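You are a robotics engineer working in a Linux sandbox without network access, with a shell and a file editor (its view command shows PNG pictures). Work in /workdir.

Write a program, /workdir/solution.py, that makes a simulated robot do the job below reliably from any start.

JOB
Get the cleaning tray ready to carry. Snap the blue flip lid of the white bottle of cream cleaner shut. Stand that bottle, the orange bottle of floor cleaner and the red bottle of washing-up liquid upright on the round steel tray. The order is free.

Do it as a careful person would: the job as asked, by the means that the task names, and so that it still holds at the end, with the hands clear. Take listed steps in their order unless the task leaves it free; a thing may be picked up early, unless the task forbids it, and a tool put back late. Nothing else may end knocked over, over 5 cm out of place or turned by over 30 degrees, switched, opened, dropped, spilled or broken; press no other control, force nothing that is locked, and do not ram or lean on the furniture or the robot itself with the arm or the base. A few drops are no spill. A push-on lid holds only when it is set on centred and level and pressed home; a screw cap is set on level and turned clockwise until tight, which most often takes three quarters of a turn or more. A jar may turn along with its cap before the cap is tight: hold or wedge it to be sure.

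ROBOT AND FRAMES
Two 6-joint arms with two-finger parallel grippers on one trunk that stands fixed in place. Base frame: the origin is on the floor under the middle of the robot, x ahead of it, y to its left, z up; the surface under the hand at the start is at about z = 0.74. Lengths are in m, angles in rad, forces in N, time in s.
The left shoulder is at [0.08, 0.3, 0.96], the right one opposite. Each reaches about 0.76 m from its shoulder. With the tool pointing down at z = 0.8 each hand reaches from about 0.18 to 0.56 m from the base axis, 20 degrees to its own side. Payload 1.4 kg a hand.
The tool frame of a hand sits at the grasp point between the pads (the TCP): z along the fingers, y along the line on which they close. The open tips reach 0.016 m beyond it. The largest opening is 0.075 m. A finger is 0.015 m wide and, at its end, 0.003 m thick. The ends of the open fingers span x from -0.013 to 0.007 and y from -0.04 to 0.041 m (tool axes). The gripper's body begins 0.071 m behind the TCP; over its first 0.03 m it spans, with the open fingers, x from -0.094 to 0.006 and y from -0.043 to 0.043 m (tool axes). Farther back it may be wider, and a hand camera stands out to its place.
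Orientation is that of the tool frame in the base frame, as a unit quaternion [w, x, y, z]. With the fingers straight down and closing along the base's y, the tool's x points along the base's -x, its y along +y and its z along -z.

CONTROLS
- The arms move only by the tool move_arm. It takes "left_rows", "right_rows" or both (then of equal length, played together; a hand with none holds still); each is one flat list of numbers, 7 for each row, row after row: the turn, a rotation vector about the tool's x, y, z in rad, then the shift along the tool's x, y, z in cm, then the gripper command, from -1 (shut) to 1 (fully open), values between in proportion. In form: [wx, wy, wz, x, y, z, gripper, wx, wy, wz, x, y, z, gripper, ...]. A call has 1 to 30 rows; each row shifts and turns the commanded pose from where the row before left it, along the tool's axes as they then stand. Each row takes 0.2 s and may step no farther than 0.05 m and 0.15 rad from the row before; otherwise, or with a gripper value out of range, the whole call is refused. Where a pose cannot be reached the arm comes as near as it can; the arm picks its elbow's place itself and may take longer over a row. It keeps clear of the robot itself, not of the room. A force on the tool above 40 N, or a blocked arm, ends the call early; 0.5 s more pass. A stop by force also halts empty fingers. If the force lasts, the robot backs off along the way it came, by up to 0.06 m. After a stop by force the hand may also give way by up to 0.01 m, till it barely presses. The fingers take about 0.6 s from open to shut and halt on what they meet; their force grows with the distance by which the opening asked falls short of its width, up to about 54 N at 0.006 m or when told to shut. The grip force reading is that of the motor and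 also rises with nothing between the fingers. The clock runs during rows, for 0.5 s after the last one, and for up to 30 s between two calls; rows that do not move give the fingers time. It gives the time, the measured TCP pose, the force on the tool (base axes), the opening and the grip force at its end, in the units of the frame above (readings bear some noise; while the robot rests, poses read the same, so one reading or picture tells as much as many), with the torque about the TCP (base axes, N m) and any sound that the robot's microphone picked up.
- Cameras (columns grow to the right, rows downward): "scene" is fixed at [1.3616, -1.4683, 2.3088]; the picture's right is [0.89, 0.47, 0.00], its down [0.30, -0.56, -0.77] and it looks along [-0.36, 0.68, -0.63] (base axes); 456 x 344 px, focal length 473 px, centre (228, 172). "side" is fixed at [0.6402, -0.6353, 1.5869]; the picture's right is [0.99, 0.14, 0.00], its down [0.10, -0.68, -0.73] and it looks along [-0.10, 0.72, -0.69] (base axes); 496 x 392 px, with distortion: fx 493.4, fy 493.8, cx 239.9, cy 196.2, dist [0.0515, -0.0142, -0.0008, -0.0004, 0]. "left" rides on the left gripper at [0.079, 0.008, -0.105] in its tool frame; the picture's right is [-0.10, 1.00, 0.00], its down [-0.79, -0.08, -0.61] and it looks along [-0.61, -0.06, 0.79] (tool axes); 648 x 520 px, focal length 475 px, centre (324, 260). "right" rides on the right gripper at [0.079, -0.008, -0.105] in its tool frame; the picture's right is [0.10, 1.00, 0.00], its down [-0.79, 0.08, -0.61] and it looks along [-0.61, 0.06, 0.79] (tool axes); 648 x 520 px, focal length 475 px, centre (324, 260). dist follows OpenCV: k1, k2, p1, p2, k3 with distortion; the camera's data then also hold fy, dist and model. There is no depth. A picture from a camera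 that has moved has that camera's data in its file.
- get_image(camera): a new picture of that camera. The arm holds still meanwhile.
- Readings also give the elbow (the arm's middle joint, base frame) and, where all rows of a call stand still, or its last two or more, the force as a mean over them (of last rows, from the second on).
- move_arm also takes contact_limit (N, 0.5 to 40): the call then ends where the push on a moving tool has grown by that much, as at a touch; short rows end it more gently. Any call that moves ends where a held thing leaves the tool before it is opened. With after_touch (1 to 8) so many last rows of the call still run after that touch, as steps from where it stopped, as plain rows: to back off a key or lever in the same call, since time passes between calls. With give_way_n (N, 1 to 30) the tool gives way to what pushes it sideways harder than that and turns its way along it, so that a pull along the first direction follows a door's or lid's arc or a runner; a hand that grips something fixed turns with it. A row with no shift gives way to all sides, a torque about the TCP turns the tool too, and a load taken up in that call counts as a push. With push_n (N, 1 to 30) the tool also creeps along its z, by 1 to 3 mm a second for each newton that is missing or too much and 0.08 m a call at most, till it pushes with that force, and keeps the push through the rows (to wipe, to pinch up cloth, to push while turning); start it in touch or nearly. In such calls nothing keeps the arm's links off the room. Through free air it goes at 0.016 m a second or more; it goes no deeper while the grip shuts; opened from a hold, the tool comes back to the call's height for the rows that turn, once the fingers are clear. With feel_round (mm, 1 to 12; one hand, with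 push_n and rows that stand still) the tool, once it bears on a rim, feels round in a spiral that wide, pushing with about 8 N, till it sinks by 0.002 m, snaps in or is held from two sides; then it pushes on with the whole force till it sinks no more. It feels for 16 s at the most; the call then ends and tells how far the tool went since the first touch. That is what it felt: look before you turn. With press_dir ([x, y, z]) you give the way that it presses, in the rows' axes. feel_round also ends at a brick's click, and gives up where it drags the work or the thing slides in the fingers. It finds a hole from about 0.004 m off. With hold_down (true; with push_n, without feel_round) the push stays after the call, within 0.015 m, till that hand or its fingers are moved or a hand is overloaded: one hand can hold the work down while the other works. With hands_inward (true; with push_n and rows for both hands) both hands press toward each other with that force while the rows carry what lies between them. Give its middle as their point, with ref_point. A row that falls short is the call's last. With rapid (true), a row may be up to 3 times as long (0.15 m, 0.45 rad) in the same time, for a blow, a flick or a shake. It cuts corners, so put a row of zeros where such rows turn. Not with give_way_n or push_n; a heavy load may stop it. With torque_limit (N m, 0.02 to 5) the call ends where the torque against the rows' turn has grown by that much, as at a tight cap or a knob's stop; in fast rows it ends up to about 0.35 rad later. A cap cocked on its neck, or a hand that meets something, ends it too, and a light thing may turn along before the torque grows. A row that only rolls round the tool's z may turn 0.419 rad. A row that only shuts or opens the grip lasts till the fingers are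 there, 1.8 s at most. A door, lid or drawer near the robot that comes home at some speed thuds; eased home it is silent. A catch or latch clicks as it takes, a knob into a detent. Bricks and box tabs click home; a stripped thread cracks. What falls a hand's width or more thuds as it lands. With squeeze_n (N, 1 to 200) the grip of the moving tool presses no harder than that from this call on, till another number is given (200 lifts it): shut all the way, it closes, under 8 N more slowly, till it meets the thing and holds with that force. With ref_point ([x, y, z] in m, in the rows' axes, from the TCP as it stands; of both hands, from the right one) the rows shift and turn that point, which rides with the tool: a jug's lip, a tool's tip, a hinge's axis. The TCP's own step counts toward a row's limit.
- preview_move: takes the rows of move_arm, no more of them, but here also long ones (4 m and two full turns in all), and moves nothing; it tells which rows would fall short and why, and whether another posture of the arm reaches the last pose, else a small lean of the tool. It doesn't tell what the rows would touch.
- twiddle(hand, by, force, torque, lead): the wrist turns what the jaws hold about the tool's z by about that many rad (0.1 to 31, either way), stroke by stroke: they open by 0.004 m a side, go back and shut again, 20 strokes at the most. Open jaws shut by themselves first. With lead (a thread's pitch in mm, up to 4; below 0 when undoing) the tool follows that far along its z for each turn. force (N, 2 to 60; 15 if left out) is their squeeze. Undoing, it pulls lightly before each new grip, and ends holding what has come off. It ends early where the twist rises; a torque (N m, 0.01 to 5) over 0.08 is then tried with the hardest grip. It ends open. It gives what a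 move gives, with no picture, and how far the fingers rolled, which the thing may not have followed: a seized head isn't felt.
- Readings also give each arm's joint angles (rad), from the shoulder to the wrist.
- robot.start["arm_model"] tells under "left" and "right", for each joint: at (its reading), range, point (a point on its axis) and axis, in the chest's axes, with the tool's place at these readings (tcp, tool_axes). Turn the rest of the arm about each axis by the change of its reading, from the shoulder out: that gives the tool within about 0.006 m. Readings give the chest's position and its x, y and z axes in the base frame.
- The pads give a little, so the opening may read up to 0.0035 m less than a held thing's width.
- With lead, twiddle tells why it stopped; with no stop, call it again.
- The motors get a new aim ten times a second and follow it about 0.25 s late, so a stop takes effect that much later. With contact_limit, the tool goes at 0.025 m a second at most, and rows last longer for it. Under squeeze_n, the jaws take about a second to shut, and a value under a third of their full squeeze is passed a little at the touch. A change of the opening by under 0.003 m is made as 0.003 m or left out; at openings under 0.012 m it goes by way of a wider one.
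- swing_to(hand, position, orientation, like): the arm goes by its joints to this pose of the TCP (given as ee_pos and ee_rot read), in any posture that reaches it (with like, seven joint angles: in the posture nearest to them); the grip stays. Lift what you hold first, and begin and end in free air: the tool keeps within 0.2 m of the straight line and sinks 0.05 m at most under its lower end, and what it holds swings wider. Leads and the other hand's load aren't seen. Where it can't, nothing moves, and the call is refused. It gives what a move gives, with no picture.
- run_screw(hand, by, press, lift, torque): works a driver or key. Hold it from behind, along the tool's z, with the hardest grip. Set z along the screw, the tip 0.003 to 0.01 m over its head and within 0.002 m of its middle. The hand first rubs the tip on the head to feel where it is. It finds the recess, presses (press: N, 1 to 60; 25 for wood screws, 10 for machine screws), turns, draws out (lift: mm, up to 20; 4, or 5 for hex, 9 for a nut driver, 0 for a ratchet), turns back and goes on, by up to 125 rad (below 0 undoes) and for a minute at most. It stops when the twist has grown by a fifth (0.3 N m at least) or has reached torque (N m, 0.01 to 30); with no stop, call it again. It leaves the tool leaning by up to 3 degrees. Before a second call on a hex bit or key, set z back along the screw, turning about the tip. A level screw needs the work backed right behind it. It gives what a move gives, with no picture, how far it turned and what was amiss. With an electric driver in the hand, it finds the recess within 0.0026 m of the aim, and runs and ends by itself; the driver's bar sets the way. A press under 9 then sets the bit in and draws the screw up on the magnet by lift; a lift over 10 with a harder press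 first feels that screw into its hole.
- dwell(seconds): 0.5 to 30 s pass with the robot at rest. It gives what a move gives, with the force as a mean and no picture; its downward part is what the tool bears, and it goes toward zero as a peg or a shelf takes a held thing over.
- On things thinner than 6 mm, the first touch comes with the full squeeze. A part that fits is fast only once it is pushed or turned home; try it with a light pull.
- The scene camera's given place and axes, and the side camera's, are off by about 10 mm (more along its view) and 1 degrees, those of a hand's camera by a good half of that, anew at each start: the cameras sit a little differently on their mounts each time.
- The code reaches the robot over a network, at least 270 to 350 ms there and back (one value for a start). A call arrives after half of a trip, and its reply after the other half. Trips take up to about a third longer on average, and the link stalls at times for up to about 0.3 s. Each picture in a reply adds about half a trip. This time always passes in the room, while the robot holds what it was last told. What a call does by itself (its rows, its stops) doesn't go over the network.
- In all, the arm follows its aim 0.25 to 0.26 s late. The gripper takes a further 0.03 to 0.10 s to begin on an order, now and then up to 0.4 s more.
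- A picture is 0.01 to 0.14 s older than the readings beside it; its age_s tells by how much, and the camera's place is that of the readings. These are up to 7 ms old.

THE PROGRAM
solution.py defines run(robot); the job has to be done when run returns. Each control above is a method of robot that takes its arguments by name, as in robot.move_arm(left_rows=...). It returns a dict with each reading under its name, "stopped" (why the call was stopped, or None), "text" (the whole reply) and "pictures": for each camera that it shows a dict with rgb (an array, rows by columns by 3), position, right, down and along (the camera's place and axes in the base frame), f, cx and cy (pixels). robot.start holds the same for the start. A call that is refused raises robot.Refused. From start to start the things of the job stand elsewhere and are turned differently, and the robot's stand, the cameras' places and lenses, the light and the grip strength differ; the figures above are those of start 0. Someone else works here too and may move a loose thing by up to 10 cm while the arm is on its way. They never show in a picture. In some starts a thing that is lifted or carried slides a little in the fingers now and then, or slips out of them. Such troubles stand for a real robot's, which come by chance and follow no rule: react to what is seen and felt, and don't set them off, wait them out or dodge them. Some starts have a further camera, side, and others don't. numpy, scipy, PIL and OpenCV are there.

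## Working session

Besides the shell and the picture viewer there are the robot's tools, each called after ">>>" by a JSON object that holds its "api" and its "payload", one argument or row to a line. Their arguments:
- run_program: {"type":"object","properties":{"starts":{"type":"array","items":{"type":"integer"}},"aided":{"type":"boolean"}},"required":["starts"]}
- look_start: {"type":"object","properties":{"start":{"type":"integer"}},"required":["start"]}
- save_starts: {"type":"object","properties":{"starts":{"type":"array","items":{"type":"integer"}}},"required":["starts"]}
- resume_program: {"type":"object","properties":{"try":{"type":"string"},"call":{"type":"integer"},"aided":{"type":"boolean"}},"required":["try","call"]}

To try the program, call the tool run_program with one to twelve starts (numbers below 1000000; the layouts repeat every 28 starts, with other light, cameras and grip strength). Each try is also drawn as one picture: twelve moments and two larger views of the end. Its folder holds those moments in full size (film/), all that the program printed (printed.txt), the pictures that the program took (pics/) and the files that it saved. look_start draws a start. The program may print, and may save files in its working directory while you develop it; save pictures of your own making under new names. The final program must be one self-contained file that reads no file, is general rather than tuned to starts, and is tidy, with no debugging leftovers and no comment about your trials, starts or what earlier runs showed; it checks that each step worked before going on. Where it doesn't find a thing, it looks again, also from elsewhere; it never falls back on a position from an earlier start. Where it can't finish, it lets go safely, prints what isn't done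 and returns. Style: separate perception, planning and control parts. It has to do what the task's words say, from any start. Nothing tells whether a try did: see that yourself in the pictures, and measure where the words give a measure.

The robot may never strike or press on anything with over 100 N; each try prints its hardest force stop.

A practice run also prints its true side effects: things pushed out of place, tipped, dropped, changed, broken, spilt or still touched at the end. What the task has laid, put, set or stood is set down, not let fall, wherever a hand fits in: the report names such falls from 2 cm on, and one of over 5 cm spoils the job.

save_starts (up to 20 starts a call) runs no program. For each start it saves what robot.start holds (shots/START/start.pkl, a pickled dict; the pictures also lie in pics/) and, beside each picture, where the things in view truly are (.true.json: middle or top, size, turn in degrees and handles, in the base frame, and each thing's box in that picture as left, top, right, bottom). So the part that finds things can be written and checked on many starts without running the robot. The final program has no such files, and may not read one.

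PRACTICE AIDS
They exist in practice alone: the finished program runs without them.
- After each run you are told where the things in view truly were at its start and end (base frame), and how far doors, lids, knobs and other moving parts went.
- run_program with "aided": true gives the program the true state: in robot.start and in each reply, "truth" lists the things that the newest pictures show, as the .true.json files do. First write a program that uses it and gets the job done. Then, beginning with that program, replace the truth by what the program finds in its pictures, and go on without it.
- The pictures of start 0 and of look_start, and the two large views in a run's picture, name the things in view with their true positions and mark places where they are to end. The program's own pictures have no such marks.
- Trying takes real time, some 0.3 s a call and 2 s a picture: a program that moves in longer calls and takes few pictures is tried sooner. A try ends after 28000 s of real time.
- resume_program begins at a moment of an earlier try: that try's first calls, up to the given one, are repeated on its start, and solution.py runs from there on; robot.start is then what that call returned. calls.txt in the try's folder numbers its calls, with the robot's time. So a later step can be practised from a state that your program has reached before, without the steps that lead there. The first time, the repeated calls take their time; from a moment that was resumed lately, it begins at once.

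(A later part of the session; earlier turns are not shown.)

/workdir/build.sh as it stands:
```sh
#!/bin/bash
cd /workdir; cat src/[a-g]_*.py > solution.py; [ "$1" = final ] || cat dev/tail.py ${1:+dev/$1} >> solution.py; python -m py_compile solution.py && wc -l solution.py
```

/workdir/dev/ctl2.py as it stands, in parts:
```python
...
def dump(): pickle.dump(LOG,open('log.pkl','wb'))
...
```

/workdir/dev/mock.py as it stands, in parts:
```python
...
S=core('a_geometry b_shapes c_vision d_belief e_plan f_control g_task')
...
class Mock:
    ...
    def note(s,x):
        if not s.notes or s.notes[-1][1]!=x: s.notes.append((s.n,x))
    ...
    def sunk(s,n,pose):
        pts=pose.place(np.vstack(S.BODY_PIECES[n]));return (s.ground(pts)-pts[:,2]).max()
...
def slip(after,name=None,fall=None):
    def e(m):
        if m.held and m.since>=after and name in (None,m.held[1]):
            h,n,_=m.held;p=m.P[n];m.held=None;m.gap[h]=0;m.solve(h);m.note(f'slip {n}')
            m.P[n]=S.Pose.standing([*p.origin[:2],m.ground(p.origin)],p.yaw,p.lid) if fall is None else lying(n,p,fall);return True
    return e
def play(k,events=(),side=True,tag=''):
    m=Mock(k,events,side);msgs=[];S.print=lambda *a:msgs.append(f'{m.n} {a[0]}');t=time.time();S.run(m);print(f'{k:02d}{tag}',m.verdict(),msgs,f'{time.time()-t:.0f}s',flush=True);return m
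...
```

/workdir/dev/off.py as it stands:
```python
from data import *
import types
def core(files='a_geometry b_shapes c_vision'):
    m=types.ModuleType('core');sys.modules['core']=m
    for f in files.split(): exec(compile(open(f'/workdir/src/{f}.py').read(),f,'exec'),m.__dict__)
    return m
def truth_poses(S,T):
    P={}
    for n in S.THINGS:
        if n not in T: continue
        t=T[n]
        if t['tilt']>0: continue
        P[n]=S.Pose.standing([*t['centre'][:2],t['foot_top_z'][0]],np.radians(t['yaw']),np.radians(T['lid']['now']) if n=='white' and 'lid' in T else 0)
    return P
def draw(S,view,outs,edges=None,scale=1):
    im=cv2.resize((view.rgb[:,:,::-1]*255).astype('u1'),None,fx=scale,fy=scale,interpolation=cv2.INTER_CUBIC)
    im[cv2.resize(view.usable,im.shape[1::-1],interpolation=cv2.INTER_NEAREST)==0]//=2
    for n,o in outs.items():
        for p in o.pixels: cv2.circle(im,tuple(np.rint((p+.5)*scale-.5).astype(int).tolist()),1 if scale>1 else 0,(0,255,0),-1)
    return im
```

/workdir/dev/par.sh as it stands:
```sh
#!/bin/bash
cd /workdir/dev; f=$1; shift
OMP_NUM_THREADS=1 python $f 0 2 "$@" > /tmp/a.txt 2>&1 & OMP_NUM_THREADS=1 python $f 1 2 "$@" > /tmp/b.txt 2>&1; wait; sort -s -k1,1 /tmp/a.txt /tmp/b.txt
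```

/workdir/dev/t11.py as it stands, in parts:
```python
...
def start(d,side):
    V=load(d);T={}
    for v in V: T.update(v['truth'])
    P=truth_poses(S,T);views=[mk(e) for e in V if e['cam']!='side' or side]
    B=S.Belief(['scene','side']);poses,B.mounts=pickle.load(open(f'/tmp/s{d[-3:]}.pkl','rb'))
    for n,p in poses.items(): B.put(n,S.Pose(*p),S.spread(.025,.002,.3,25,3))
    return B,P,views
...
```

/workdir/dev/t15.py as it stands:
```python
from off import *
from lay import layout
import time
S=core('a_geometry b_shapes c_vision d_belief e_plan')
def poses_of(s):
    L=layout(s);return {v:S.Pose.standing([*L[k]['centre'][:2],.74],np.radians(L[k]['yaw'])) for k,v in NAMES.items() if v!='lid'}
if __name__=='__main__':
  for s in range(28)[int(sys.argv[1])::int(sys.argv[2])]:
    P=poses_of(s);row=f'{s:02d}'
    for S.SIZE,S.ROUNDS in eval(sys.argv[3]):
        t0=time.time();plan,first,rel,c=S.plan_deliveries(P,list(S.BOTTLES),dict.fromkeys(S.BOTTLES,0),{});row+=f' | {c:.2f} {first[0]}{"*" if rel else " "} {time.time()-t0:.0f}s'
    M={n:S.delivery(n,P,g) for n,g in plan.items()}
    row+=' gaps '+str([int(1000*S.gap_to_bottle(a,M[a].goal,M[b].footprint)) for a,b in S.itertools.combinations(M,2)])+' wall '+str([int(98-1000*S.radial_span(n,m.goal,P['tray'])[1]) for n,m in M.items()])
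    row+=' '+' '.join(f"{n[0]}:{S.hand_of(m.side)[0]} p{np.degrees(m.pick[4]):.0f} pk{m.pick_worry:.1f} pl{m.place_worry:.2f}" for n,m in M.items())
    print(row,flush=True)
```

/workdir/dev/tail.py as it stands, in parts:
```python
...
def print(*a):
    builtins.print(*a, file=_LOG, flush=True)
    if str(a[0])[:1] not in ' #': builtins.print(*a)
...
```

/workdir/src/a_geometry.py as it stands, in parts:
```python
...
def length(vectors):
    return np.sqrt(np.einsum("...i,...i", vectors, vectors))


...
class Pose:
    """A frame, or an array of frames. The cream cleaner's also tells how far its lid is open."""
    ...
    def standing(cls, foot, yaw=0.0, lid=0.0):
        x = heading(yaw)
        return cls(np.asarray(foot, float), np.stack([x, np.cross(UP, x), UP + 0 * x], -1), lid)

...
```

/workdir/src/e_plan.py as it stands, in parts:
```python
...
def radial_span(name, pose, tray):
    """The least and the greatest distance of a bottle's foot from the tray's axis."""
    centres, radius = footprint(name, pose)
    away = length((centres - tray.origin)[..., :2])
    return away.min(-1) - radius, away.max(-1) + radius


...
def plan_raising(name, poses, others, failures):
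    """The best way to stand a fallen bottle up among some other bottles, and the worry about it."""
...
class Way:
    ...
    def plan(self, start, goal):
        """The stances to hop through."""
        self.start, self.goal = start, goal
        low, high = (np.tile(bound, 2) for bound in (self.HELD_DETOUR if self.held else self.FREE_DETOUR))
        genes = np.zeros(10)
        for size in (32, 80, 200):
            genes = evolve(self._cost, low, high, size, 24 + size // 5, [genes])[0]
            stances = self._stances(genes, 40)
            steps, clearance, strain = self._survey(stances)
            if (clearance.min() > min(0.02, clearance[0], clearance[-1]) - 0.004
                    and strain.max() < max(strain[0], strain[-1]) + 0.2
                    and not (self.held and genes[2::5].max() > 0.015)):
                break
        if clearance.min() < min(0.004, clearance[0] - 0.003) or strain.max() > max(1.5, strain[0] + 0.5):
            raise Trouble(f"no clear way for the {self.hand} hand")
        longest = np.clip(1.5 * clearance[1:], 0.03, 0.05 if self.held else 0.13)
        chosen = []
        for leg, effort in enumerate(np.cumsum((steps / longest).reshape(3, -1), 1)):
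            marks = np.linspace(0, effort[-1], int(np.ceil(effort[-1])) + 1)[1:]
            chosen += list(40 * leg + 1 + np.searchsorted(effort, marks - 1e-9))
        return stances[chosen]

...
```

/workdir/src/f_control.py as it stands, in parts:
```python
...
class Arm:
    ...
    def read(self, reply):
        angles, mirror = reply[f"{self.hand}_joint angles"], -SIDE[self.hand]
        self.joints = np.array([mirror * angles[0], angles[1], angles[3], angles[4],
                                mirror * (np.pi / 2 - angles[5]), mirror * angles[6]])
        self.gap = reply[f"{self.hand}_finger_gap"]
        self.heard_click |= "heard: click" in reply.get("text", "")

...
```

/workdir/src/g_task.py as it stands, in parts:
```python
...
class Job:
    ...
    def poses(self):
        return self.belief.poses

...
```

```bash
cd /workdir && cat > dev/ns.py <<'EOF'
_run3 = run
def run(robot):
    robot.start["pictures"].pop("side", None)
    _run3(robot)
EOF
./build.sh ns.py
```

```text
2012 solution.py
```

```bash
cd /workdir/dev && cat mock.py
```

```text
"""an offline stand-in for the robot: ideal soft arms, flat-shaded pictures, scripted troubles"""
from off import *
from t15 import poses_of
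import time
S=core('a_geometry b_shapes c_vision d_belief e_plan f_control g_task')
np.set_printoptions(precision=3,suppress=True,linewidth=200)
COL=dict(white=(225,225,215),orange=(230,130,30),red=(200,30,30),blue=(30,70,170))
class Mock:
    class Refused(Exception):pass
    def __init__(s,k,events=(),side=True):
        s.P={n:S.Pose(p.origin,p.axes,S.LID_AJAR*(n=='white')) for n,p in poses_of(k).items()}
        st=pickle.load(open(f'/workdir/shots/{k}/start.pkl','rb'));s.cams={c:dict(p,dist=None) for c,p in st['pictures'].items() if side or c!='side'}
        s.q={};s.gap={h:.075 for h in S.HANDS};s.held=None;s.n=0;s.events=list(events);s.mount={};s.notes=[];s.cmd={};s.since=0;s.light=False
        for h in S.HANDS:
            a,m=st[f'{h}_joint angles'],-S.SIDE[h];s.q[h]=s.cmd[h]=np.array([m*a[0],a[1],a[3],a[4],m*(np.pi/2-a[5]),m*a[6]])
            p=s.cams[h];s.mount[h]=s.tool(h).inverse()@S.Pose(np.array(p['position']),np.array([p['right'],p['down'],p['along']]).T)
        s.start=dict(s.reply(),pictures=s.cams)
    def tool(s,h): return S.forward(S.BASE[h],s.q[h])[0]
    def reply(s,text='',stopped=None):
        r=dict(text=text,stopped=stopped,time_s=s.n)
        for h,q in s.q.items():
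            m=-S.SIDE[h];r[f'{h}_joint angles']=[m*q[0],q[1],0,q[2],q[3],np.pi/2-m*q[4],m*q[5]];r[f'{h}_finger_gap']=s.gap[h];r[f'{h}_ft_force']=[0,0,0]
        return r
    def note(s,x):
        if not s.notes or s.notes[-1][1]!=x: s.notes.append((s.n,x))
    def ground(s,p):
        r=S.length((p-s.P['tray'].origin)[...,:2]);return .74+np.where(r<.15,np.interp(r,[.098,.15],[.004,.044]),0)
    def sunk(s,n,pose):
        pts=pose.place(np.vstack(S.BODY_PIECES[n]));return (s.ground(pts)-pts[:,2]).max()
    def solve(s,h):
        cmd=s.cmd[h];b=S.BASE[h];text='';q0=s.q[h];near=S.length(s.tool(h).origin-s.P['white'].place(S.LID_PIVOT))<.07
        def at(f,where=(0,0,0)):
            q=cmd
            for _ in range(3):q=cmd-S.lead_for(b,q,f*S.UP,where)
            return q-np.clip(q-q0,-S.Arm.FRICTION,S.Arm.FRICTION)
        if s.held and s.held[0]==h:
            _,n,g=s.held;w=S.BOTTLES[n].weight
            if s.light:
                s.q[h]=at(.45*w);p=s.P[n];B=S.BOTTLES[n];cap=s.tool(h).origin;half=B.half_width
                ang=np.linspace(0,np.pi/2,200);a=np.interp(cap[2]-.74,np.maximum.accumulate(B.grip_height*np.sin(ang)+half*np.cos(ang)*ang.clip(0,1)**0*np.where(ang>1.3,0,1)),ang)
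                d=s.lie;z=S.mix(d,S.UP,np.array(a));ax=S.turn(np.cross(p.axes[:,2],z))@p.axes
                s.P[n]=S.Pose(cap-B.grip_height*ax[:,2],ax,p.lid);s.held=(h,n,s.tool(h).inverse()@s.P[n]);return ''
            for f in np.arange(w,-40,-.1):
                s.q[h]=at(f);s.P[n]=s.tool(h)@g
                if s.sunk(n,s.P[n])<=0:break
            if f<-8:s.note(f'pressed {n}')
        else:
            s.q[h]=at(0);W=s.P['white'];tip=lambda:W.inverse().place(s.tool(h).place(S.FINGERTIP))-S.LID_PIVOT
            t=tip()
            if s.gap[h]<.005 and near and W.tilt<.1:
                for f in np.arange(0,-40,-.5):
                    s.q[h]=at(f,S.FINGERTIP);t=tip();r=S.length(t[1:]);a=np.arctan2(t[2],-t[1])%(2*np.pi)-np.arcsin(min(.0107/r,1))
                    if a>.08 and a<4:break
                    if t[2]>.02:break
                if r<.042 or f<0:
                    lid=min(W.lid,a)
                    if f<-11 and lid>0:lid=0;text='heard: click'
                    s.P['white']=S.replace(W,lid=lid)
        sph=S.arm_spheres(b,s.q[h],s.gap[h])
        for n in S.BOTTLES:
            if s.held and s.held[1]==n:continue
            k=slice(16,None) if S.length(s.tool(h).origin-s.P[n].place(S.UP*.22))<.07 else slice(None)
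            if S.gap_to_bottle(n,s.P[n],(sph[0][k],sph[1][k]))<-.003:s.note(f'{h} HIT {n}')
            if s.held and s.P[s.held[1]].tilt<.3 and S.gap_to_bottle(n,s.P[n],S.footprint(s.held[1],s.P[s.held[1]]))<-.002:s.note(f'load HIT {n}')
        if (sph[0][:,2]-sph[1]).min()<.738:s.note(f'{h} HIT table')
        return text
    def tick(s):
        s.n+=1;s.since=s.since+1 if s.held else 0
        for e in list(s.events):
            if e(s):s.events.remove(e)
    def swing_to(s,hand,position,orientation,like):
        s.tick();a,m=like,-S.SIDE[hand];s.cmd[hand]=np.array([m*a[0],a[1],a[3],a[4],m*(np.pi/2-a[5]),m*a[6]]);return s.reply(s.solve(hand))
    def move_arm(s,**k):
        s.tick();h=[x for x in k if x.endswith('_rows')][0][:-5];g=(k[h+'_rows'][-1]+1)/2*.075
        s.light=k.get('squeeze_n',1 if s.light else 200)<100
        if s.held and s.held[0]==h and g==0:return s.reply()
        if s.held and s.held[0]==h and g>s.gap[h]:
            n=s.held[1];p=s.P[n];s.held=None
            if s.sunk(n,p)<-.005 or .1<p.tilt<1.3:s.note(f'DROP {n} {s.sunk(n,p):.3f} tilt {p.tilt:.2f}')
            if p.tilt<.2:s.P[n]=S.Pose.standing([*p.origin[:2],s.ground(p.origin)],p.yaw,p.lid)
        if g==0:
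            for n,b in S.BOTTLES.items():
                c=s.tool(h).inverse().place(s.P[n].place(b.grip_height*S.UP))
                if S.length(c)<.014 and s.gap[h]>b.grip_width:s.held=(h,n,s.tool(h).inverse()@s.P[n]);g=b.grip_width;s.lie=s.P[n].axes[:,2]
        s.gap[h]=g;return s.reply()
    def dwell(s,seconds): s.tick();return s.reply()
    def get_image(s,camera):
        s.tick();p=dict(s.cams[camera])
        if camera in S.HANDS:
            c=s.tool(camera)@s.mount[camera];p.update(position=c.origin,right=c.axes[:,0],down=c.axes[:,1],along=c.axes[:,2])
        v=S.View(camera,p,{});im=np.full((*v.size[::-1],3),(120,140,110),np.uint8)
        def fill(pts,col):
            if v.depth(pts).min()>.01:cv2.fillConvexPoly(im,np.rint(np.clip(S.Polygon(v,pts).corners,-9e3,9e3)*16).astype(np.int32),col,cv2.LINE_AA,4)
        for r,col in zip(S.TRAY_RINGS,((70,70,75),(150,140,140))):fill(s.P['tray'].place(r),col)
        for n in sorted(S.BOTTLES,key=lambda n:-S.length((s.P[n].origin-v.position)[:2])):
            for pcs,paint in ((S.BODY_PIECES[n],S.BOTTLES[n].paint),(S.CAP_PIECES[n]+(S.lid_pieces(s.P[n].lid) if n=='white' else []),S.BOTTLES[n].cap_paint)):
                for pc in pcs:fill(s.P[n].place(pc),COL[paint])
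        if camera in S.HANDS:
            for pc in S.finger_pieces(s.gap[camera]):fill(s.tool(camera).place(pc),(25,25,25))
        p['rgb']=im;s.im=im;return dict(pictures={camera:p})
    def verdict(s):
        T=s.P['tray'];ok=s.P['white'].lid==0 and all(s.P[n].tilt<.1 and S.radial_span(n,s.P[n],T)[1]<.112 for n in S.BOTTLES) and not s.held
        return f"{'OK' if ok else 'FAIL'} calls {s.n} {s.notes}"
def shove(name,call,d,turn=0):
    def e(m):
        if m.n>=call and not (m.held and m.held[1]==name):p=m.P[name];m.P[name]=S.Pose.standing(p.origin+[*d,0],p.yaw+turn,p.lid);m.note(f'moved {name}');return True
    return e
def lying(n,p,az,shift=(0,0)):
    z=S.heading(az);x=S.heading(az+np.pi/2);w=S.PROFILES[n][2][0]
    return S.Pose(np.array([p.origin[0]+shift[0],p.origin[1]+shift[1],.74+w]),np.stack([x,np.cross(z,x),z],1),p.lid)
def slip(after,name=None,fall=None):
    def e(m):
        if m.held and m.since>=after and name in (None,m.held[1]):
            h,n,_=m.held;p=m.P[n];m.held=None;m.gap[h]=0;m.solve(h);m.note(f'slip {n}')
            m.P[n]=S.Pose.standing([*p.origin[:2],m.ground(p.origin)],p.yaw,p.lid) if fall is None else lying(n,p,fall);return True
    return e
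def play(k,events=(),side=True,tag=''):
    m=Mock(k,events,side);msgs=[];S.print=lambda *a:msgs.append(f'{m.n} {a[0]}');t=time.time();S.run(m);print(f'{k:02d}{tag}',m.verdict(),msgs,f'{time.time()-t:.0f}s',flush=True);return m
if __name__=='__main__':
    for args in eval(sys.argv[3])[int(sys.argv[1])::int(sys.argv[2])]: play(*args)
```

```bash
cd /workdir/dev && cat > t44.py <<'EOF'
from mock import *
class Stop(Exception): pass
def ca(self,name):
    pickle.dump({n:(p.origin,p.axes,p.lid) for n,p in self.poses.items()},open('/tmp/fall.pkl','wb'))
    for n,p in self.poses.items(): print(n,p.origin,p.axes[:,2])
    r,c=S.plan_raising(name,self.poses,set(),[]);print(r,c)
    raise Stop
S.Job.clear_around=ca
try: play(5,[slip(14,None,1.6)],False)
except Stop: pass
EOF
python t44.py
```

```text
white [ 0.528 -0.247  0.74 ] [-0.001  0.001  1.   ]
orange [ 0.492 -0.043  0.74 ] [ 0. -0.  1.]
red [0.655 0.181 0.765] [-0.027  1.    -0.002]
tray [ 0.776 -0.021  0.741] [ 0.001 -0.002  1.   ]
Raising(side=np.float64(0.8761157131864222), facing=np.float64(1.0), pull=np.float64(0.0), veer=np.float64(0.19109049349512475), first_pitch=np.float64(1.6), last_pitch=np.float64(0.7350275266688021)) 51.29030119901373
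```

>>> {"api": "run_program", "payload": {
  "starts": [337,338,324,326,327,329,331,332,335,312,313,314],
  "aided": true
}}

```text
start 337: the program ran to its end; ended at 582 s after 523 calls; force stops 0; side effects: none; picture: runs/044_start337/film.png
truly, at the start (base frame, m): cream cleaner flip lid middle [0.501, -0.206, 0.964], turned to 110.0 degrees (shut 0.0, open 150.0); cream cleaner middle [0.489, -0.234, 0.843], turned -23.0 degrees; round tray middle [0.805, -0.112, 0.763], turned -56.0 degrees; cleaner bottle middle [0.543, 0.095, 0.864], turned 0.0 degrees; washing-up liquid middle [0.79, 0.233, 0.852], turned 69.0 degrees; lid middle [0.543, 0.095, 0.979], turned 0.0 degrees
truly, at the end (base frame, m): cream cleaner flip lid middle [0.776, -0.052, 0.954], turned to -0.0 degrees (shut 0.0, open 150.0); cream cleaner middle [0.775, -0.052, 0.847], turned 23.0 degrees; round tray middle [0.805, -0.112, 0.763], turned -56.0 degrees; cleaner bottle middle [0.783, -0.115, 0.868], turned 8.0 degrees; washing-up liquid middle [0.802, -0.18, 0.856], turned -1.0 degrees
truly, parts that move: cream cleaner flip lid turns from 0 (shut) to 150 (open) degrees: 110 at the start, 0 to 110 on the way, -0 at the end
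Done.
calls 523 cpu 62

start 338: the program ran to its end; ended at 458 s after 428 calls; force stops 0; side effects: none; picture: runs/044_start338/film.png
truly, at the start (base frame, m): cream cleaner flip lid middle [0.484, -0.121, 0.964], turned to 110.0 degrees (shut 0.0, open 150.0); cream cleaner middle [0.457, -0.135, 0.843], turned -62.0 degrees; round tray middle [0.812, 0.139, 0.763], turned -149.0 degrees; cleaner bottle middle [0.52, 0.041, 0.864], turned -108.0 degrees; washing-up liquid middle [0.414, 0.237, 0.852], turned -136.0 degrees; lid middle [0.52, 0.041, 0.979], turned -108.0 degrees
truly, at the end (base frame, m): cream cleaner flip lid middle [0.817, 0.193, 0.954], turned to -0.0 degrees (shut 0.0, open 150.0); cream cleaner middle [0.817, 0.194, 0.847], turned -47.0 degrees; round tray middle [0.812, 0.139, 0.763], turned -149.0 degrees; cleaner bottle middle [0.793, 0.1, 0.868], turned -137.0 degrees; washing-up liquid middle [0.751, 0.159, 0.856], turned -109.0 degrees
truly, parts that move: cream cleaner flip lid turns from 0 (shut) to 150 (open) degrees: 110 at the start, -0 to 110 on the way, -0 at the end
Done.
calls 428 cpu 51

start 324: the program ran to its end; ended at 717 s after 649 calls; force stops 0; side effects: none; picture: runs/044_start324/film.png
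truly, at the start (base frame, m): cream cleaner flip lid middle [0.641, -0.187, 0.964], turned to 110.0 degrees (shut 0.0, open 150.0); cream cleaner middle [0.629, -0.158, 0.843], turned -158.0 degrees; round tray middle [0.79, 0.081, 0.763], turned -137.0 degrees; cleaner bottle middle [0.484, 0.068, 0.864], turned 73.0 degrees; washing-up liquid middle [0.473, 0.24, 0.852], turned -14.0 degrees; lid middle [0.484, 0.068, 0.979], turned 73.0 degrees
truly, at the end (base frame, m): cream cleaner flip lid middle [0.777, 0.038, 0.954], turned to -0.0 degrees (shut 0.0, open 150.0); cream cleaner middle [0.777, 0.038, 0.847], turned -145.0 degrees; round tray middle [0.813, 0.082, 0.763], turned -135.0 degrees; cleaner bottle middle [0.802, 0.128, 0.868], turned 115.0 degrees; washing-up liquid middle [0.745, 0.09, 0.857], turned -99.0 degrees
truly, parts that move: cream cleaner flip lid turns from 0 (shut) to 150 (open) degrees: 110 at the start, -0 to 110 on the way, -0 at the end
Trouble: the bottle slipped out.
Trouble: the bottle slipped out.
Trouble: not where it was: tray.
Done.
calls 649 cpu 101

start 326: the program ran to its end; ended at 498 s after 453 calls; force stops 0; side effects: none; picture: runs/044_start326/film.png
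truly, at the start (base frame, m): cream cleaner flip lid middle [0.493, -0.076, 0.964], turned to 110.0 degrees (shut 0.0, open 150.0); cream cleaner middle [0.52, -0.062, 0.843], turned 118.0 degrees; round tray middle [0.788, -0.034, 0.763], turned -75.0 degrees; cleaner bottle middle [0.524, 0.08, 0.864], turned 98.0 degrees; washing-up liquid middle [0.507, 0.21, 0.852], turned 1.0 degrees; lid middle [0.524, 0.08, 0.979], turned 98.0 degrees
truly, at the end (base frame, m): cream cleaner flip lid middle [0.776, 0.036, 0.954], turned to -0.0 degrees (shut 0.0, open 150.0); cream cleaner middle [0.776, 0.036, 0.847], turned -169.0 degrees; round tray middle [0.788, -0.034, 0.763], turned -76.0 degrees; cleaner bottle middle [0.747, -0.033, 0.868], turned 167.0 degrees; washing-up liquid middle [0.79, -0.1, 0.856], turned 0.0 degrees
truly, parts that move: cream cleaner flip lid turns from 0 (shut) to 150 (open) degrees: 110 at the start, -0 to 110 on the way, -0 at the end
Done.
calls 453 cpu 56

start 327: the program ran to its end; ended at 467 s after 426 calls; force stops 0; side effects: none; picture: runs/044_start327/film.png
truly, at the start (base frame, m): cream cleaner flip lid middle [0.521, -0.136, 0.964], turned to 110.0 degrees (shut 0.0, open 150.0); cream cleaner middle [0.491, -0.139, 0.843], turned -84.0 degrees; round tray middle [0.741, -0.042, 0.763], turned -63.0 degrees; cleaner bottle middle [0.464, 0.233, 0.864], turned 157.0 degrees; washing-up liquid middle [0.664, 0.298, 0.852], turned 25.0 degrees; lid middle [0.464, 0.233, 0.979], turned 157.0 degrees
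truly, at the end (base frame, m): cream cleaner flip lid middle [0.77, -0.083, 0.954], turned to -0.0 degrees (shut 0.0, open 150.0); cream cleaner middle [0.771, -0.083, 0.847], turned -93.0 degrees; round tray middle [0.741, -0.042, 0.763], turned -63.0 degrees; cleaner bottle middle [0.733, 0.003, 0.868], turned -179.0 degrees; washing-up liquid middle [0.692, -0.072, 0.856], turned -38.0 degrees
truly, parts that move: cream cleaner flip lid turns from 0 (shut) to 150 (open) degrees: 110 at the start, -0 to 110 on the way, -0 at the end
Done.
calls 426 cpu 53

start 329: the program ran to its end; ended at 553 s after 499 calls; force stops 0; side effects: none; picture: runs/044_start329/film.png
truly, at the start (base frame, m): cream cleaner flip lid middle [0.537, -0.025, 0.964], turned to 110.0 degrees (shut 0.0, open 150.0); cream cleaner middle [0.523, 0.002, 0.843], turned -151.0 degrees; round tray middle [0.758, -0.238, 0.763], turned 70.0 degrees; cleaner bottle middle [0.668, 0.162, 0.864], turned 93.0 degrees; washing-up liquid middle [0.797, 0.135, 0.852], turned -46.0 degrees; lid middle [0.668, 0.162, 0.979], turned 93.0 degrees
truly, at the end (base frame, m): cream cleaner flip lid middle [0.781, -0.183, 0.954], turned to -0.0 degrees (shut 0.0, open 150.0); cream cleaner middle [0.781, -0.183, 0.847], turned -179.0 degrees; round tray middle [0.758, -0.238, 0.763], turned 69.0 degrees; cleaner bottle middle [0.77, -0.279, 0.868], turned 55.0 degrees; washing-up liquid middle [0.703, -0.235, 0.856], turned -98.0 degrees; lid middle [0.77, -0.279, 0.983], turned 55.0 degrees
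truly, parts that move: cream cleaner flip lid turns from 0 (shut) to 150 (open) degrees: 110 at the start, 0 to 110 on the way, -0 at the end
Done.
calls 499 cpu 61

start 331: the program ran to its end; ended at 517 s after 446 calls; force stops 0; side effects: none; picture: runs/044_start331/film.png
truly, at the start (base frame, m): cream cleaner flip lid middle [0.509, -0.232, 0.964], turned to 110.0 degrees (shut 0.0, open 150.0); cream cleaner middle [0.479, -0.227, 0.843], turned -100.0 degrees; round tray middle [0.789, 0.03, 0.763], turned 106.0 degrees; cleaner bottle middle [0.49, 0.084, 0.864], turned -115.0 degrees; washing-up liquid middle [0.488, 0.303, 0.852], turned 7.0 degrees; lid middle [0.49, 0.084, 0.979], turned -115.0 degrees
truly, at the end (base frame, m): cream cleaner flip lid middle [0.773, -0.024, 0.954], turned to -0.0 degrees (shut 0.0, open 150.0); cream cleaner middle [0.773, -0.024, 0.847], turned -141.0 degrees; round tray middle [0.789, 0.03, 0.763], turned 106.0 degrees; cleaner bottle middle [0.781, 0.073, 0.868], turned -53.0 degrees; washing-up liquid middle [0.722, 0.027, 0.856], turned -85.0 degrees
truly, parts that move: cream cleaner flip lid turns from 0 (shut) to 150 (open) degrees: 110 at the start, 0 to 110 on the way, -0 at the end
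Trouble: the bottle slipped out.
Done.
calls 446 cpu 63

start 332: the program ran to its end; ended at 557 s after 504 calls; force stops 0; side effects: none; picture: runs/044_start332/film.png
truly, at the start (base frame, m): cream cleaner flip lid middle [0.777, -0.272, 0.964], turned to 110.0 degrees (shut 0.0, open 150.0); cream cleaner middle [0.778, -0.242, 0.843], turned 178.0 degrees; round tray middle [0.798, 0.144, 0.763], turned 28.0 degrees; cleaner bottle middle [0.57, -0.105, 0.864], turned 84.0 degrees; washing-up liquid middle [0.383, 0.136, 0.852], turned 16.0 degrees; lid middle [0.57, -0.105, 0.979], turned 84.0 degrees
truly, at the end (base frame, m): cream cleaner flip lid middle [0.74, 0.176, 0.954], turned to -0.0 degrees (shut 0.0, open 150.0); cream cleaner middle [0.74, 0.176, 0.847], turned -120.0 degrees; round tray middle [0.798, 0.144, 0.763], turned 28.0 degrees; cleaner bottle middle [0.777, 0.092, 0.868], turned 155.0 degrees; washing-up liquid middle [0.808, 0.185, 0.856], turned 83.0 degrees
truly, parts that move: cream cleaner flip lid turns from 0 (shut) to 150 (open) degrees: 110 at the start, -0 to 110 on the way, -0 at the end
Done.
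calls 504 cpu 60

start 335: the program ran to its end; ended at 452 s after 427 calls; force stops 0; side effects: none; picture: runs/044_start335/film.png
truly, at the start (base frame, m): cream cleaner flip lid middle [0.418, -0.304, 0.964], turned to 110.0 degrees (shut 0.0, open 150.0); cream cleaner middle [0.443, -0.321, 0.843], turned 56.0 degrees; round tray middle [0.794, -0.262, 0.763], turned -18.0 degrees; cleaner bottle middle [0.421, -0.153, 0.864], turned -15.0 degrees; washing-up liquid middle [0.583, 0.027, 0.852], turned -129.0 degrees; lid middle [0.421, -0.153, 0.979], turned -15.0 degrees
truly, at the end (base frame, m): cream cleaner flip lid middle [0.788, -0.211, 0.954], turned to -0.0 degrees (shut 0.0, open 150.0); cream cleaner middle [0.788, -0.211, 0.847], turned 110.0 degrees; round tray middle [0.794, -0.262, 0.763], turned -18.0 degrees; cleaner bottle middle [0.789, -0.316, 0.868], turned -1.0 degrees; washing-up liquid middle [0.733, -0.25, 0.856], turned -103.0 degrees
truly, parts that move: cream cleaner flip lid turns from 0 (shut) to 150 (open) degrees: 110 at the start, -0 to 110 on the way, -0 at the end
Done.
calls 427 cpu 51

start 312: the program ran to its end; ended at 393 s after 367 calls; force stops 0; side effects: none; picture: runs/044_start312/film.png
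truly, at the start (base frame, m): cream cleaner flip lid middle [0.399, 0.338, 0.964], turned to 110.0 degrees (shut 0.0, open 150.0); cream cleaner middle [0.424, 0.356, 0.843], turned 126.0 degrees; round tray middle [0.574, 0.713, 0.763], turned -121.0 degrees; cleaner bottle middle [0.317, 0.603, 0.864], turned 139.0 degrees; washing-up liquid middle [0.294, 0.744, 0.852], turned 55.0 degrees; lid middle [0.317, 0.603, 0.979], turned 139.0 degrees
truly, at the end (base frame, m): cream cleaner flip lid middle [0.561, 0.776, 0.954], turned to -0.0 degrees (shut 0.0, open 150.0); cream cleaner middle [0.561, 0.775, 0.847], turned -166.0 degrees; round tray middle [0.574, 0.713, 0.763], turned -121.0 degrees; cleaner bottle middle [0.625, 0.7, 0.868], turned 83.0 degrees; washing-up liquid middle [0.535, 0.69, 0.856], turned 31.0 degrees; lid middle [0.625, 0.7, 0.983], turned 83.0 degrees
truly, parts that move: cream cleaner flip lid turns from 0 (shut) to 150 (open) degrees: 110 at the start, 0 to 110 on the way, -0 at the end
Done.
calls 367 cpu 49

start 313: the program ran to its end; ended at 441 s after 408 calls; force stops 0; side effects: none; picture: runs/044_start313/film.png
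truly, at the start (base frame, m): cream cleaner flip lid middle [0.552, -0.272, 0.964], turned to 110.0 degrees (shut 0.0, open 150.0); cream cleaner middle [0.532, -0.249, 0.843], turned -138.0 degrees; round tray middle [0.782, -0.021, 0.763], turned 12.0 degrees; cleaner bottle middle [0.495, -0.043, 0.864], turned -88.0 degrees; washing-up liquid middle [0.592, 0.217, 0.852], turned 178.0 degrees; lid middle [0.495, -0.043, 0.979], turned -88.0 degrees
truly, at the end (base frame, m): cream cleaner flip lid middle [0.715, -0.03, 0.954], turned to -0.0 degrees (shut 0.0, open 150.0); cream cleaner middle [0.715, -0.03, 0.847], turned -79.0 degrees; round tray middle [0.782, -0.021, 0.763], turned 12.0 degrees; cleaner bottle middle [0.767, 0.019, 0.868], turned -52.0 degrees; washing-up liquid middle [0.781, -0.086, 0.856], turned -179.0 degrees
truly, parts that move: cream cleaner flip lid turns from 0 (shut) to 150 (open) degrees: 110 at the start, -0 to 110 on the way, -0 at the end
Done.
calls 408 cpu 52

start 314: the program ran to its end; ended at 516 s after 476 calls; force stops 0; side effects: none; picture: runs/044_start314/film.png
truly, at the start (base frame, m): cream cleaner flip lid middle [0.699, -0.25, 0.964], turned to 110.0 degrees (shut 0.0, open 150.0); cream cleaner middle [0.67, -0.257, 0.843], turned -78.0 degrees; round tray middle [0.713, 0.1, 0.763], turned 162.0 degrees; cleaner bottle middle [0.467, -0.103, 0.864], turned -43.0 degrees; washing-up liquid middle [0.329, 0.013, 0.852], turned 47.0 degrees; lid middle [0.467, -0.103, 0.979], turned -43.0 degrees
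truly, at the end (base frame, m): cream cleaner flip lid middle [0.728, 0.153, 0.954], turned to -0.0 degrees (shut 0.0, open 150.0); cream cleaner middle [0.728, 0.154, 0.847], turned 3.0 degrees; round tray middle [0.713, 0.1, 0.763], turned 162.0 degrees; cleaner bottle middle [0.749, 0.077, 0.868], turned 9.0 degrees; washing-up liquid middle [0.654, 0.099, 0.856], turned 93.0 degrees
truly, parts that move: cream cleaner flip lid turns from 0 (shut) to 150 (open) degrees: 110 at the start, -0 to 110.1 on the way, -0 at the end
Done.
calls 476 cpu 71
```

```bash
cd /workdir && grep -n "Trouble\|!!" runs/044_start324/log.txt | head -20; cat rep.py | head -30
```

```text
25:   #125 !! ['heard: click']
40:   #195 !! ['stopped (left hand): the held thing left the tool; the commanded pose is now the measured one']
41:Trouble: the bottle slipped out.
53:   #249 !! ['stopped (left hand): the held thing left the tool; the commanded pose is now the measured one']
54:Trouble: the bottle slipped out.
68:Trouble: not where it was: tray.
"""rep.py run [from [to [things]]]: the dev log, with only some things' columns"""
import sys,glob,re
run=sys.argv[1];a=int(sys.argv[2]) if len(sys.argv)>2 else 0;b=int(sys.argv[3]) if len(sys.argv)>3 else 9999;th=sys.argv[4] if len(sys.argv)>4 else 'wort'
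n=0
for l in open(glob.glob(f'/workdir/runs/{run}')[0]+'/log.txt'):
    l=l.rstrip();m=re.search(r'#(\d+)',l)
    if m:n=int(m.group(1))
    if not a<=n<=b: continue
    if ' look ' in l:
        if th=='-':continue
        l=' | '.join(p for k,p in enumerate(l.split(' | ')) if k==0 or p[0] in th and p[1]==' ' or p.startswith('off') or '[\'' in p)
        l=re.sub(r' +\d+\.\ds$','',l)
    l=l.replace('(the readings are from after the stop)','').replace('; the commanded pose is now the measured one','').replace('the force on the tool passed its limit','force')
    print(l[:230])
```

View /workdir/runs/044_start324/film.png

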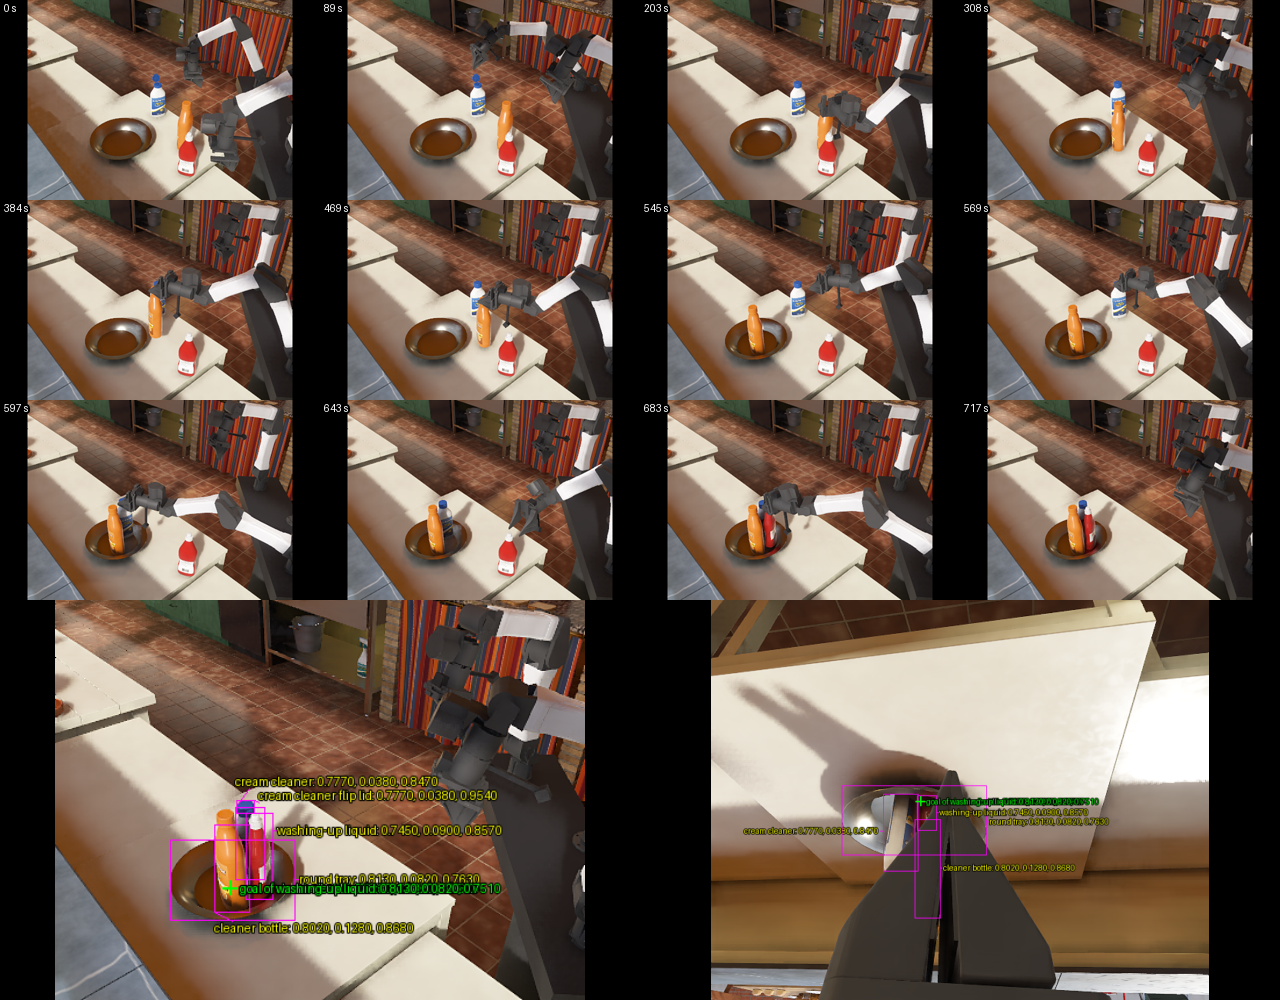

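```bash
cd /workdir && python rep.py 044_start324 180 420 ot
```

```text
  #187 look slr | o s0.82/195 -1,-5,1 y-1 | t s0.83/219 -0,-8,-1 | off [-1 -1 -1] h0.88
#187 t=213 put
  #192 look slr | o s0.78/203 -1,-5,1 y-2 t1/2 | t s0.83/210 -0,-8,-1 | off [1 1 7] h0.85
   #195 !! ['stopped (left hand): the held thing left the tool']
Trouble: the bottle slipped out.
  #201 look slr | o s0.71/179 -1,-6,-0 y-2 | t s0.83/210 -1,-7,-1 ['orange']
#201 t=227 withdraw
  #213 look slr | o s0.69/249 -1,-5,-0 y-2 | t s0.82/279 -1,-7,-1
   plan_deliveries ['orange', np.False_] 6s
#213 t=241 transfer orange left pick [ 0.596  0.067  0.981 -0.754  0.   ] place [ 0.792  0.119  0.984 -0.239  0.   ] worry 0.00 0.20
  #226 look slr | o s0.72/197 -1,-5,-0 y-3 | t s0.83/207 -1,-7,-1 | off [ 0 -2  3] h0.71
  #231 look sl | o s0.78/176 0,-5,-0 y0 | t s0.84/148 -0,-8,-1 | off [-3  0 -1] h0.80
  #237 look sl | o s0.80/187 0,-6,-0 y0 | t s0.84/148 -0,-8,-1 | off [0 1 1] h0.83
#238 t=279 load 0->10 gap 0.038 off [-0.281  1.337  0.459] F [-3.6, 1.6, 1.6]
  #248 look slr | o s0.70/197 -0,-5,-0 y-1 | t s0.83/208 -0,-7,-1 | off [ 0 -1 -8] h0.79
#248 t=286 put
   #249 !! ['stopped (left hand): the held thing left the tool']
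Trouble: the bottle slipped out.
  #255 look slr | o s0.70/168 -0,-6,-1 y-2 | t s0.82/203 -1,-7,-1 ['orange']
#255 t=294 withdraw
  #267 look slr | o s0.68/238 -0,-5,-1 y-1 | t s0.82/267 -1,-7,-1
   plan_deliveries ['orange', np.False_] 7s
#267 t=308 transfer orange left pick [ 0.606  0.075  0.98  -0.733  0.   ] place [ 0.794  0.119  0.984 -0.233  0.   ] worry 0.00 0.25
  #275 look slr | o s0.74/281 -0,-5,-0 y-1 | t s0.82/275 -0,-7,-1 | off [ 0 -2  2] h0.78
  #285 look slr | o s0.72/176 -0,-5,-0 y-1 | t s0.81/203 -0,-7,-1 | off [ 2 -2  2] h0.00
  #290 look sl | o s0.74/175 0,-5,-0 y-0 | t s0.82/144 -0,-7,-1 | off [-4  1 -2] h0.78
  #296 look sl | o s0.77/186 0,-5,-0 y0 | t s0.83/144 -0,-7,-1 | off [0 1 0] h0.83
#297 t=350 load 0->10 gap 0.038 off [1.024 0.333 0.06 ] F [-3.5, 1.5, 1.3]
  #307 look slr | o s0.71/194 -0,-4,0 y-1 t1/2 | t s0.83/207 -0,-7,-1 | off [ -2   0 -11] h0.74
#307 t=358 put
  #316 look slr | o s0.74/173 0,-5,1 y-1 | t s0.81/179 0,-8,-1 | off [ 0 -1 -1] h0.73 ['tray']
Trouble: not where it was: tray.
#316 t=367 put_away
  #320 look slr | o s0.75/172 -0,-6,0 y-0 | t s0.81/178 0,-8,-1 | off [ 0 -2 -1] h0.71
#320 t=371 load 10->10 gap 0.038 off [ 0.25  -1.683 -0.852] F [-9.9, 2.8, -10.7]
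#320 t=371 put
  #331 look slr | o s0.81/180 -0,-5,0 y-1 | t s0.83/207 0,-7,-1 | off [-2  2  0] h0.74
  #337 look slr | o s0.77/197 -1,-4,1 y-2 | t s0.83/207 0,-7,-1 | off [1 1 1] h0.76
  #343 look slr | o s0.79/205 -0,-5,1 y-1 | t s0.84/208 0,-7,-1 | off [-1  0 -1] h0.78
#346 t=401 load 10->0 gap 0.038 off [ 0.449 -1.143  5.188] F [2.3, -1.0, -6.8]
  #359 look slr | o s0.79/180 -0,-4,1 y-2 | t s0.83/207 0,-7,-1 | off [ 3 -1  2] h0.00
#359 t=413 withdraw
  #371 look slr | o s0.79/314 -0,-4,0 y-1 | t s0.82/261 -0,-7,-1
   plan_deliveries ['orange', np.False_] 7s
#371 t=426 transfer orange left pick [ 0.587  0.059  0.981 -0.438  0.   ] place [ 0.807  0.122  0.984 -0.234  0.   ] worry 0.00 0.85
  #383 look slr | o s0.78/217 -0,-5,0 y-1 | t s0.84/208 0,-7,-1 | off [1 0 3] h0.79
  #389 look sl | o s0.77/192 -0,-5,0 y-1 | t s0.84/148 0,-7,-1 | off [-3  0 -2] h0.79
  #395 look sl | o s0.77/195 -0,-5,0 y-1 | t s0.84/148 0,-7,-1 | off [-2  1 -1] h0.78
#396 t=461 load 0->10 gap 0.038 off [-0.34   0.505 -0.017] F [-4.5, 2.0, -0.1]
  #406 look slr | o s0.77/204 -1,-5,1 y-1 | t s0.83/209 0,-7,-1 | off [-1 -1 -8] h0.76
#406 t=468 put
  #415 look slr | o s0.84/171 -1,-5,0 y-1 | t s0.81/183 0,-7,-0 | off [-2 -4  1] h0.74
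```

```bash
cd /workdir && cat dev/t26.py; python dev/t26.py 044_start324 296 318
```

```text
import sys,pickle,glob,numpy as np
sys.path.insert(0,'/workdir')
np.set_printoptions(precision=3,suppress=True,linewidth=200)
exec(open('/workdir/src/a_geometry.py').read()); exec(open('/workdir/src/b_shapes.py').read())
run,a,b=sys.argv[1],int(sys.argv[2]),int(sys.argv[3])
S=pickle.load(open(f'/workdir/runs/{run}/swings.pkl','rb'))
for s in S:
    if a<=s['n']<=b:
        t=forward(BASE[s['hand']],s['cmd'])[0]
        print(s['n'],s['hand'][0],'cmd',s['cmd'],'q',s['q'],'st',t.stance,'F',s['F'],'f',round(float(length(s['force'])),1),s['stop'] or '')
298 l cmd [-0.259  0.589  1.832 -0.919 -0.466  0.018] q [-0.258  0.602  1.848 -0.86  -0.463  0.023] st [ 0.62   0.075  1.007 -0.723 -0.062] F [-1.2, 1.1, -3.6] f 2.6 
299 l cmd [-0.259  0.57   1.818 -0.978 -0.467  0.018] q [-0.257  0.602  1.848 -0.864 -0.463  0.021] st [ 0.622  0.075  1.037 -0.718 -0.143] F [-2.0, 0.5, -4.0] f 5.2 
300 l cmd [-0.259  0.551  1.804 -1.036 -0.467  0.018] q [-0.258  0.6    1.847 -0.866 -0.463  0.019] st [ 0.622  0.075  1.067 -0.709 -0.224] F [-3.5, 0.7, -9.3] f 7.9 
301 l cmd [-0.259  0.532  1.79  -1.094 -0.468  0.018] q [-0.255  0.6    1.847 -0.869 -0.464  0.017] st [ 0.62   0.075  1.097 -0.697 -0.305] F [-6.6, 1.5, -11.0] f 10.5 
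302 l cmd [-0.262  0.496  1.768 -1.038 -0.465  0.02 ] q [-0.257  0.592  1.836 -0.834 -0.464  0.017] st [ 0.618  0.074  1.116 -0.697 -0.308] F [-0.4, 0.6, -16.2] f 10.5 
303 l cmd [-0.263  0.465  1.755 -0.997 -0.463  0.02 ] q [-0.262  0.562  1.827 -0.782 -0.456  0.019] st [ 0.615  0.074  1.13  -0.696 -0.31 ] F [0.4, -0.2, -12.9] f 10.5 
308 l cmd [-0.233  0.558  1.406 -0.733 -0.478  0.037] q [-0.243  0.621  1.489 -0.494 -0.48   0.028] st [ 0.659  0.081  1.179 -0.676 -0.302] F [-9.7, 1.8, -10.2] f 10.5 
309 l cmd [-0.213  0.726  1.114 -0.628 -0.453  0.037] q [-0.215  0.791  1.189 -0.412 -0.454  0.038] st [ 0.702  0.088  1.188 -0.629 -0.323] F [-14.1, 2.3, -12.3] f 10.5 
310 l cmd [-0.207  0.874  0.979 -0.653 -0.45   0.025] q [-0.213  0.942  1.058 -0.417 -0.449  0.026] st [ 0.73   0.086  1.159 -0.622 -0.333] F [-13.8, 2.7, -11.4] f 10.5 
311 l cmd [-0.221  0.905  0.941 -0.635 -0.375  0.029] q [-0.218  0.977  1.018 -0.407 -0.377  0.03 ] st [ 0.739  0.086  1.154 -0.564 -0.334] F [-2.6, 0.9, -12.1] f 10.5 
312 l cmd [-0.227  0.939  0.903 -0.638 -0.303  0.025] q [-0.223  1.012  0.983 -0.405 -0.304  0.024] st [ 0.749  0.091  1.15  -0.502 -0.349] F [-21.5, 4.7, -10.1] f 10.5 
```

```bash
cd /workdir && python - <<'EOF'
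p='src/e_plan.py';s=open(p).read()
old="""        chosen = []
        for leg, effort"""
new="""        chosen = [0] if stances[0, 2] > start[2] + 0.01 else []   # beside the tray's rim, straight up first
        for leg, effort"""
assert old in s
open(p,'w').write(s.replace(old,new))
EOF
cd dev && python - <<'EOF'
s=open('mock.py').read()
old="""        if (sph[0][:,2]-sph[1]).min()<.738"""
new="""        if s.held and s.held[0]==h and s.P[s.held[1]].tilt<.3:
            n=s.held[1];now=s.P[n];was=getattr(s,'was',None)
            if was is not None and was[0]==n and s.since>1:
                for u in np.linspace(0,1,9):
                    if s.sunk(n,S.Pose(u*now.origin+(1-u)*was[1].origin,now.axes))>.004:s.note(f'load HIT rim {n}')
            s.was=(n,now)
        if (sph[0][:,2]-sph[1]).min()<.738"""
assert old in s
s=s.replace(old,new)
s=s.replace("def play(k","""def beside(name,call,gap=.004):
    def e(m):
        if m.n>=call and not m.held:
            p,T=m.P[name],m.P['tray'];d=(p.origin-T.origin)*[1,1,0];d/=S.length(d)
            o=p.origin-d*(S.radial_span(name,p,T)[0]-.15-gap);m.P[name]=S.Pose.standing(o,p.yaw,p.lid);m.note(f'moved {name}');return True
    return e
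def play(k""")
open('mock.py','w').write(s)
EOF
./par.sh mock.py "[(16,[beside('orange',0)]),(4,[beside('red',0)]),(5,[beside('white',0)]),(19,[beside('orange',0)],False)]"
```

```text
04 OK calls 476 [(1, 'moved red')] ['138 Trouble: the lid did not snap shut.', '476 Done.'] 58s
05 OK calls 406 [(1, 'moved white')] ['406 Done.'] 51s
16 OK calls 438 [(1, 'moved orange')] ['438 Done.'] 49s
19 OK calls 387 [(1, 'moved orange')] ['387 Done.'] 43s
```

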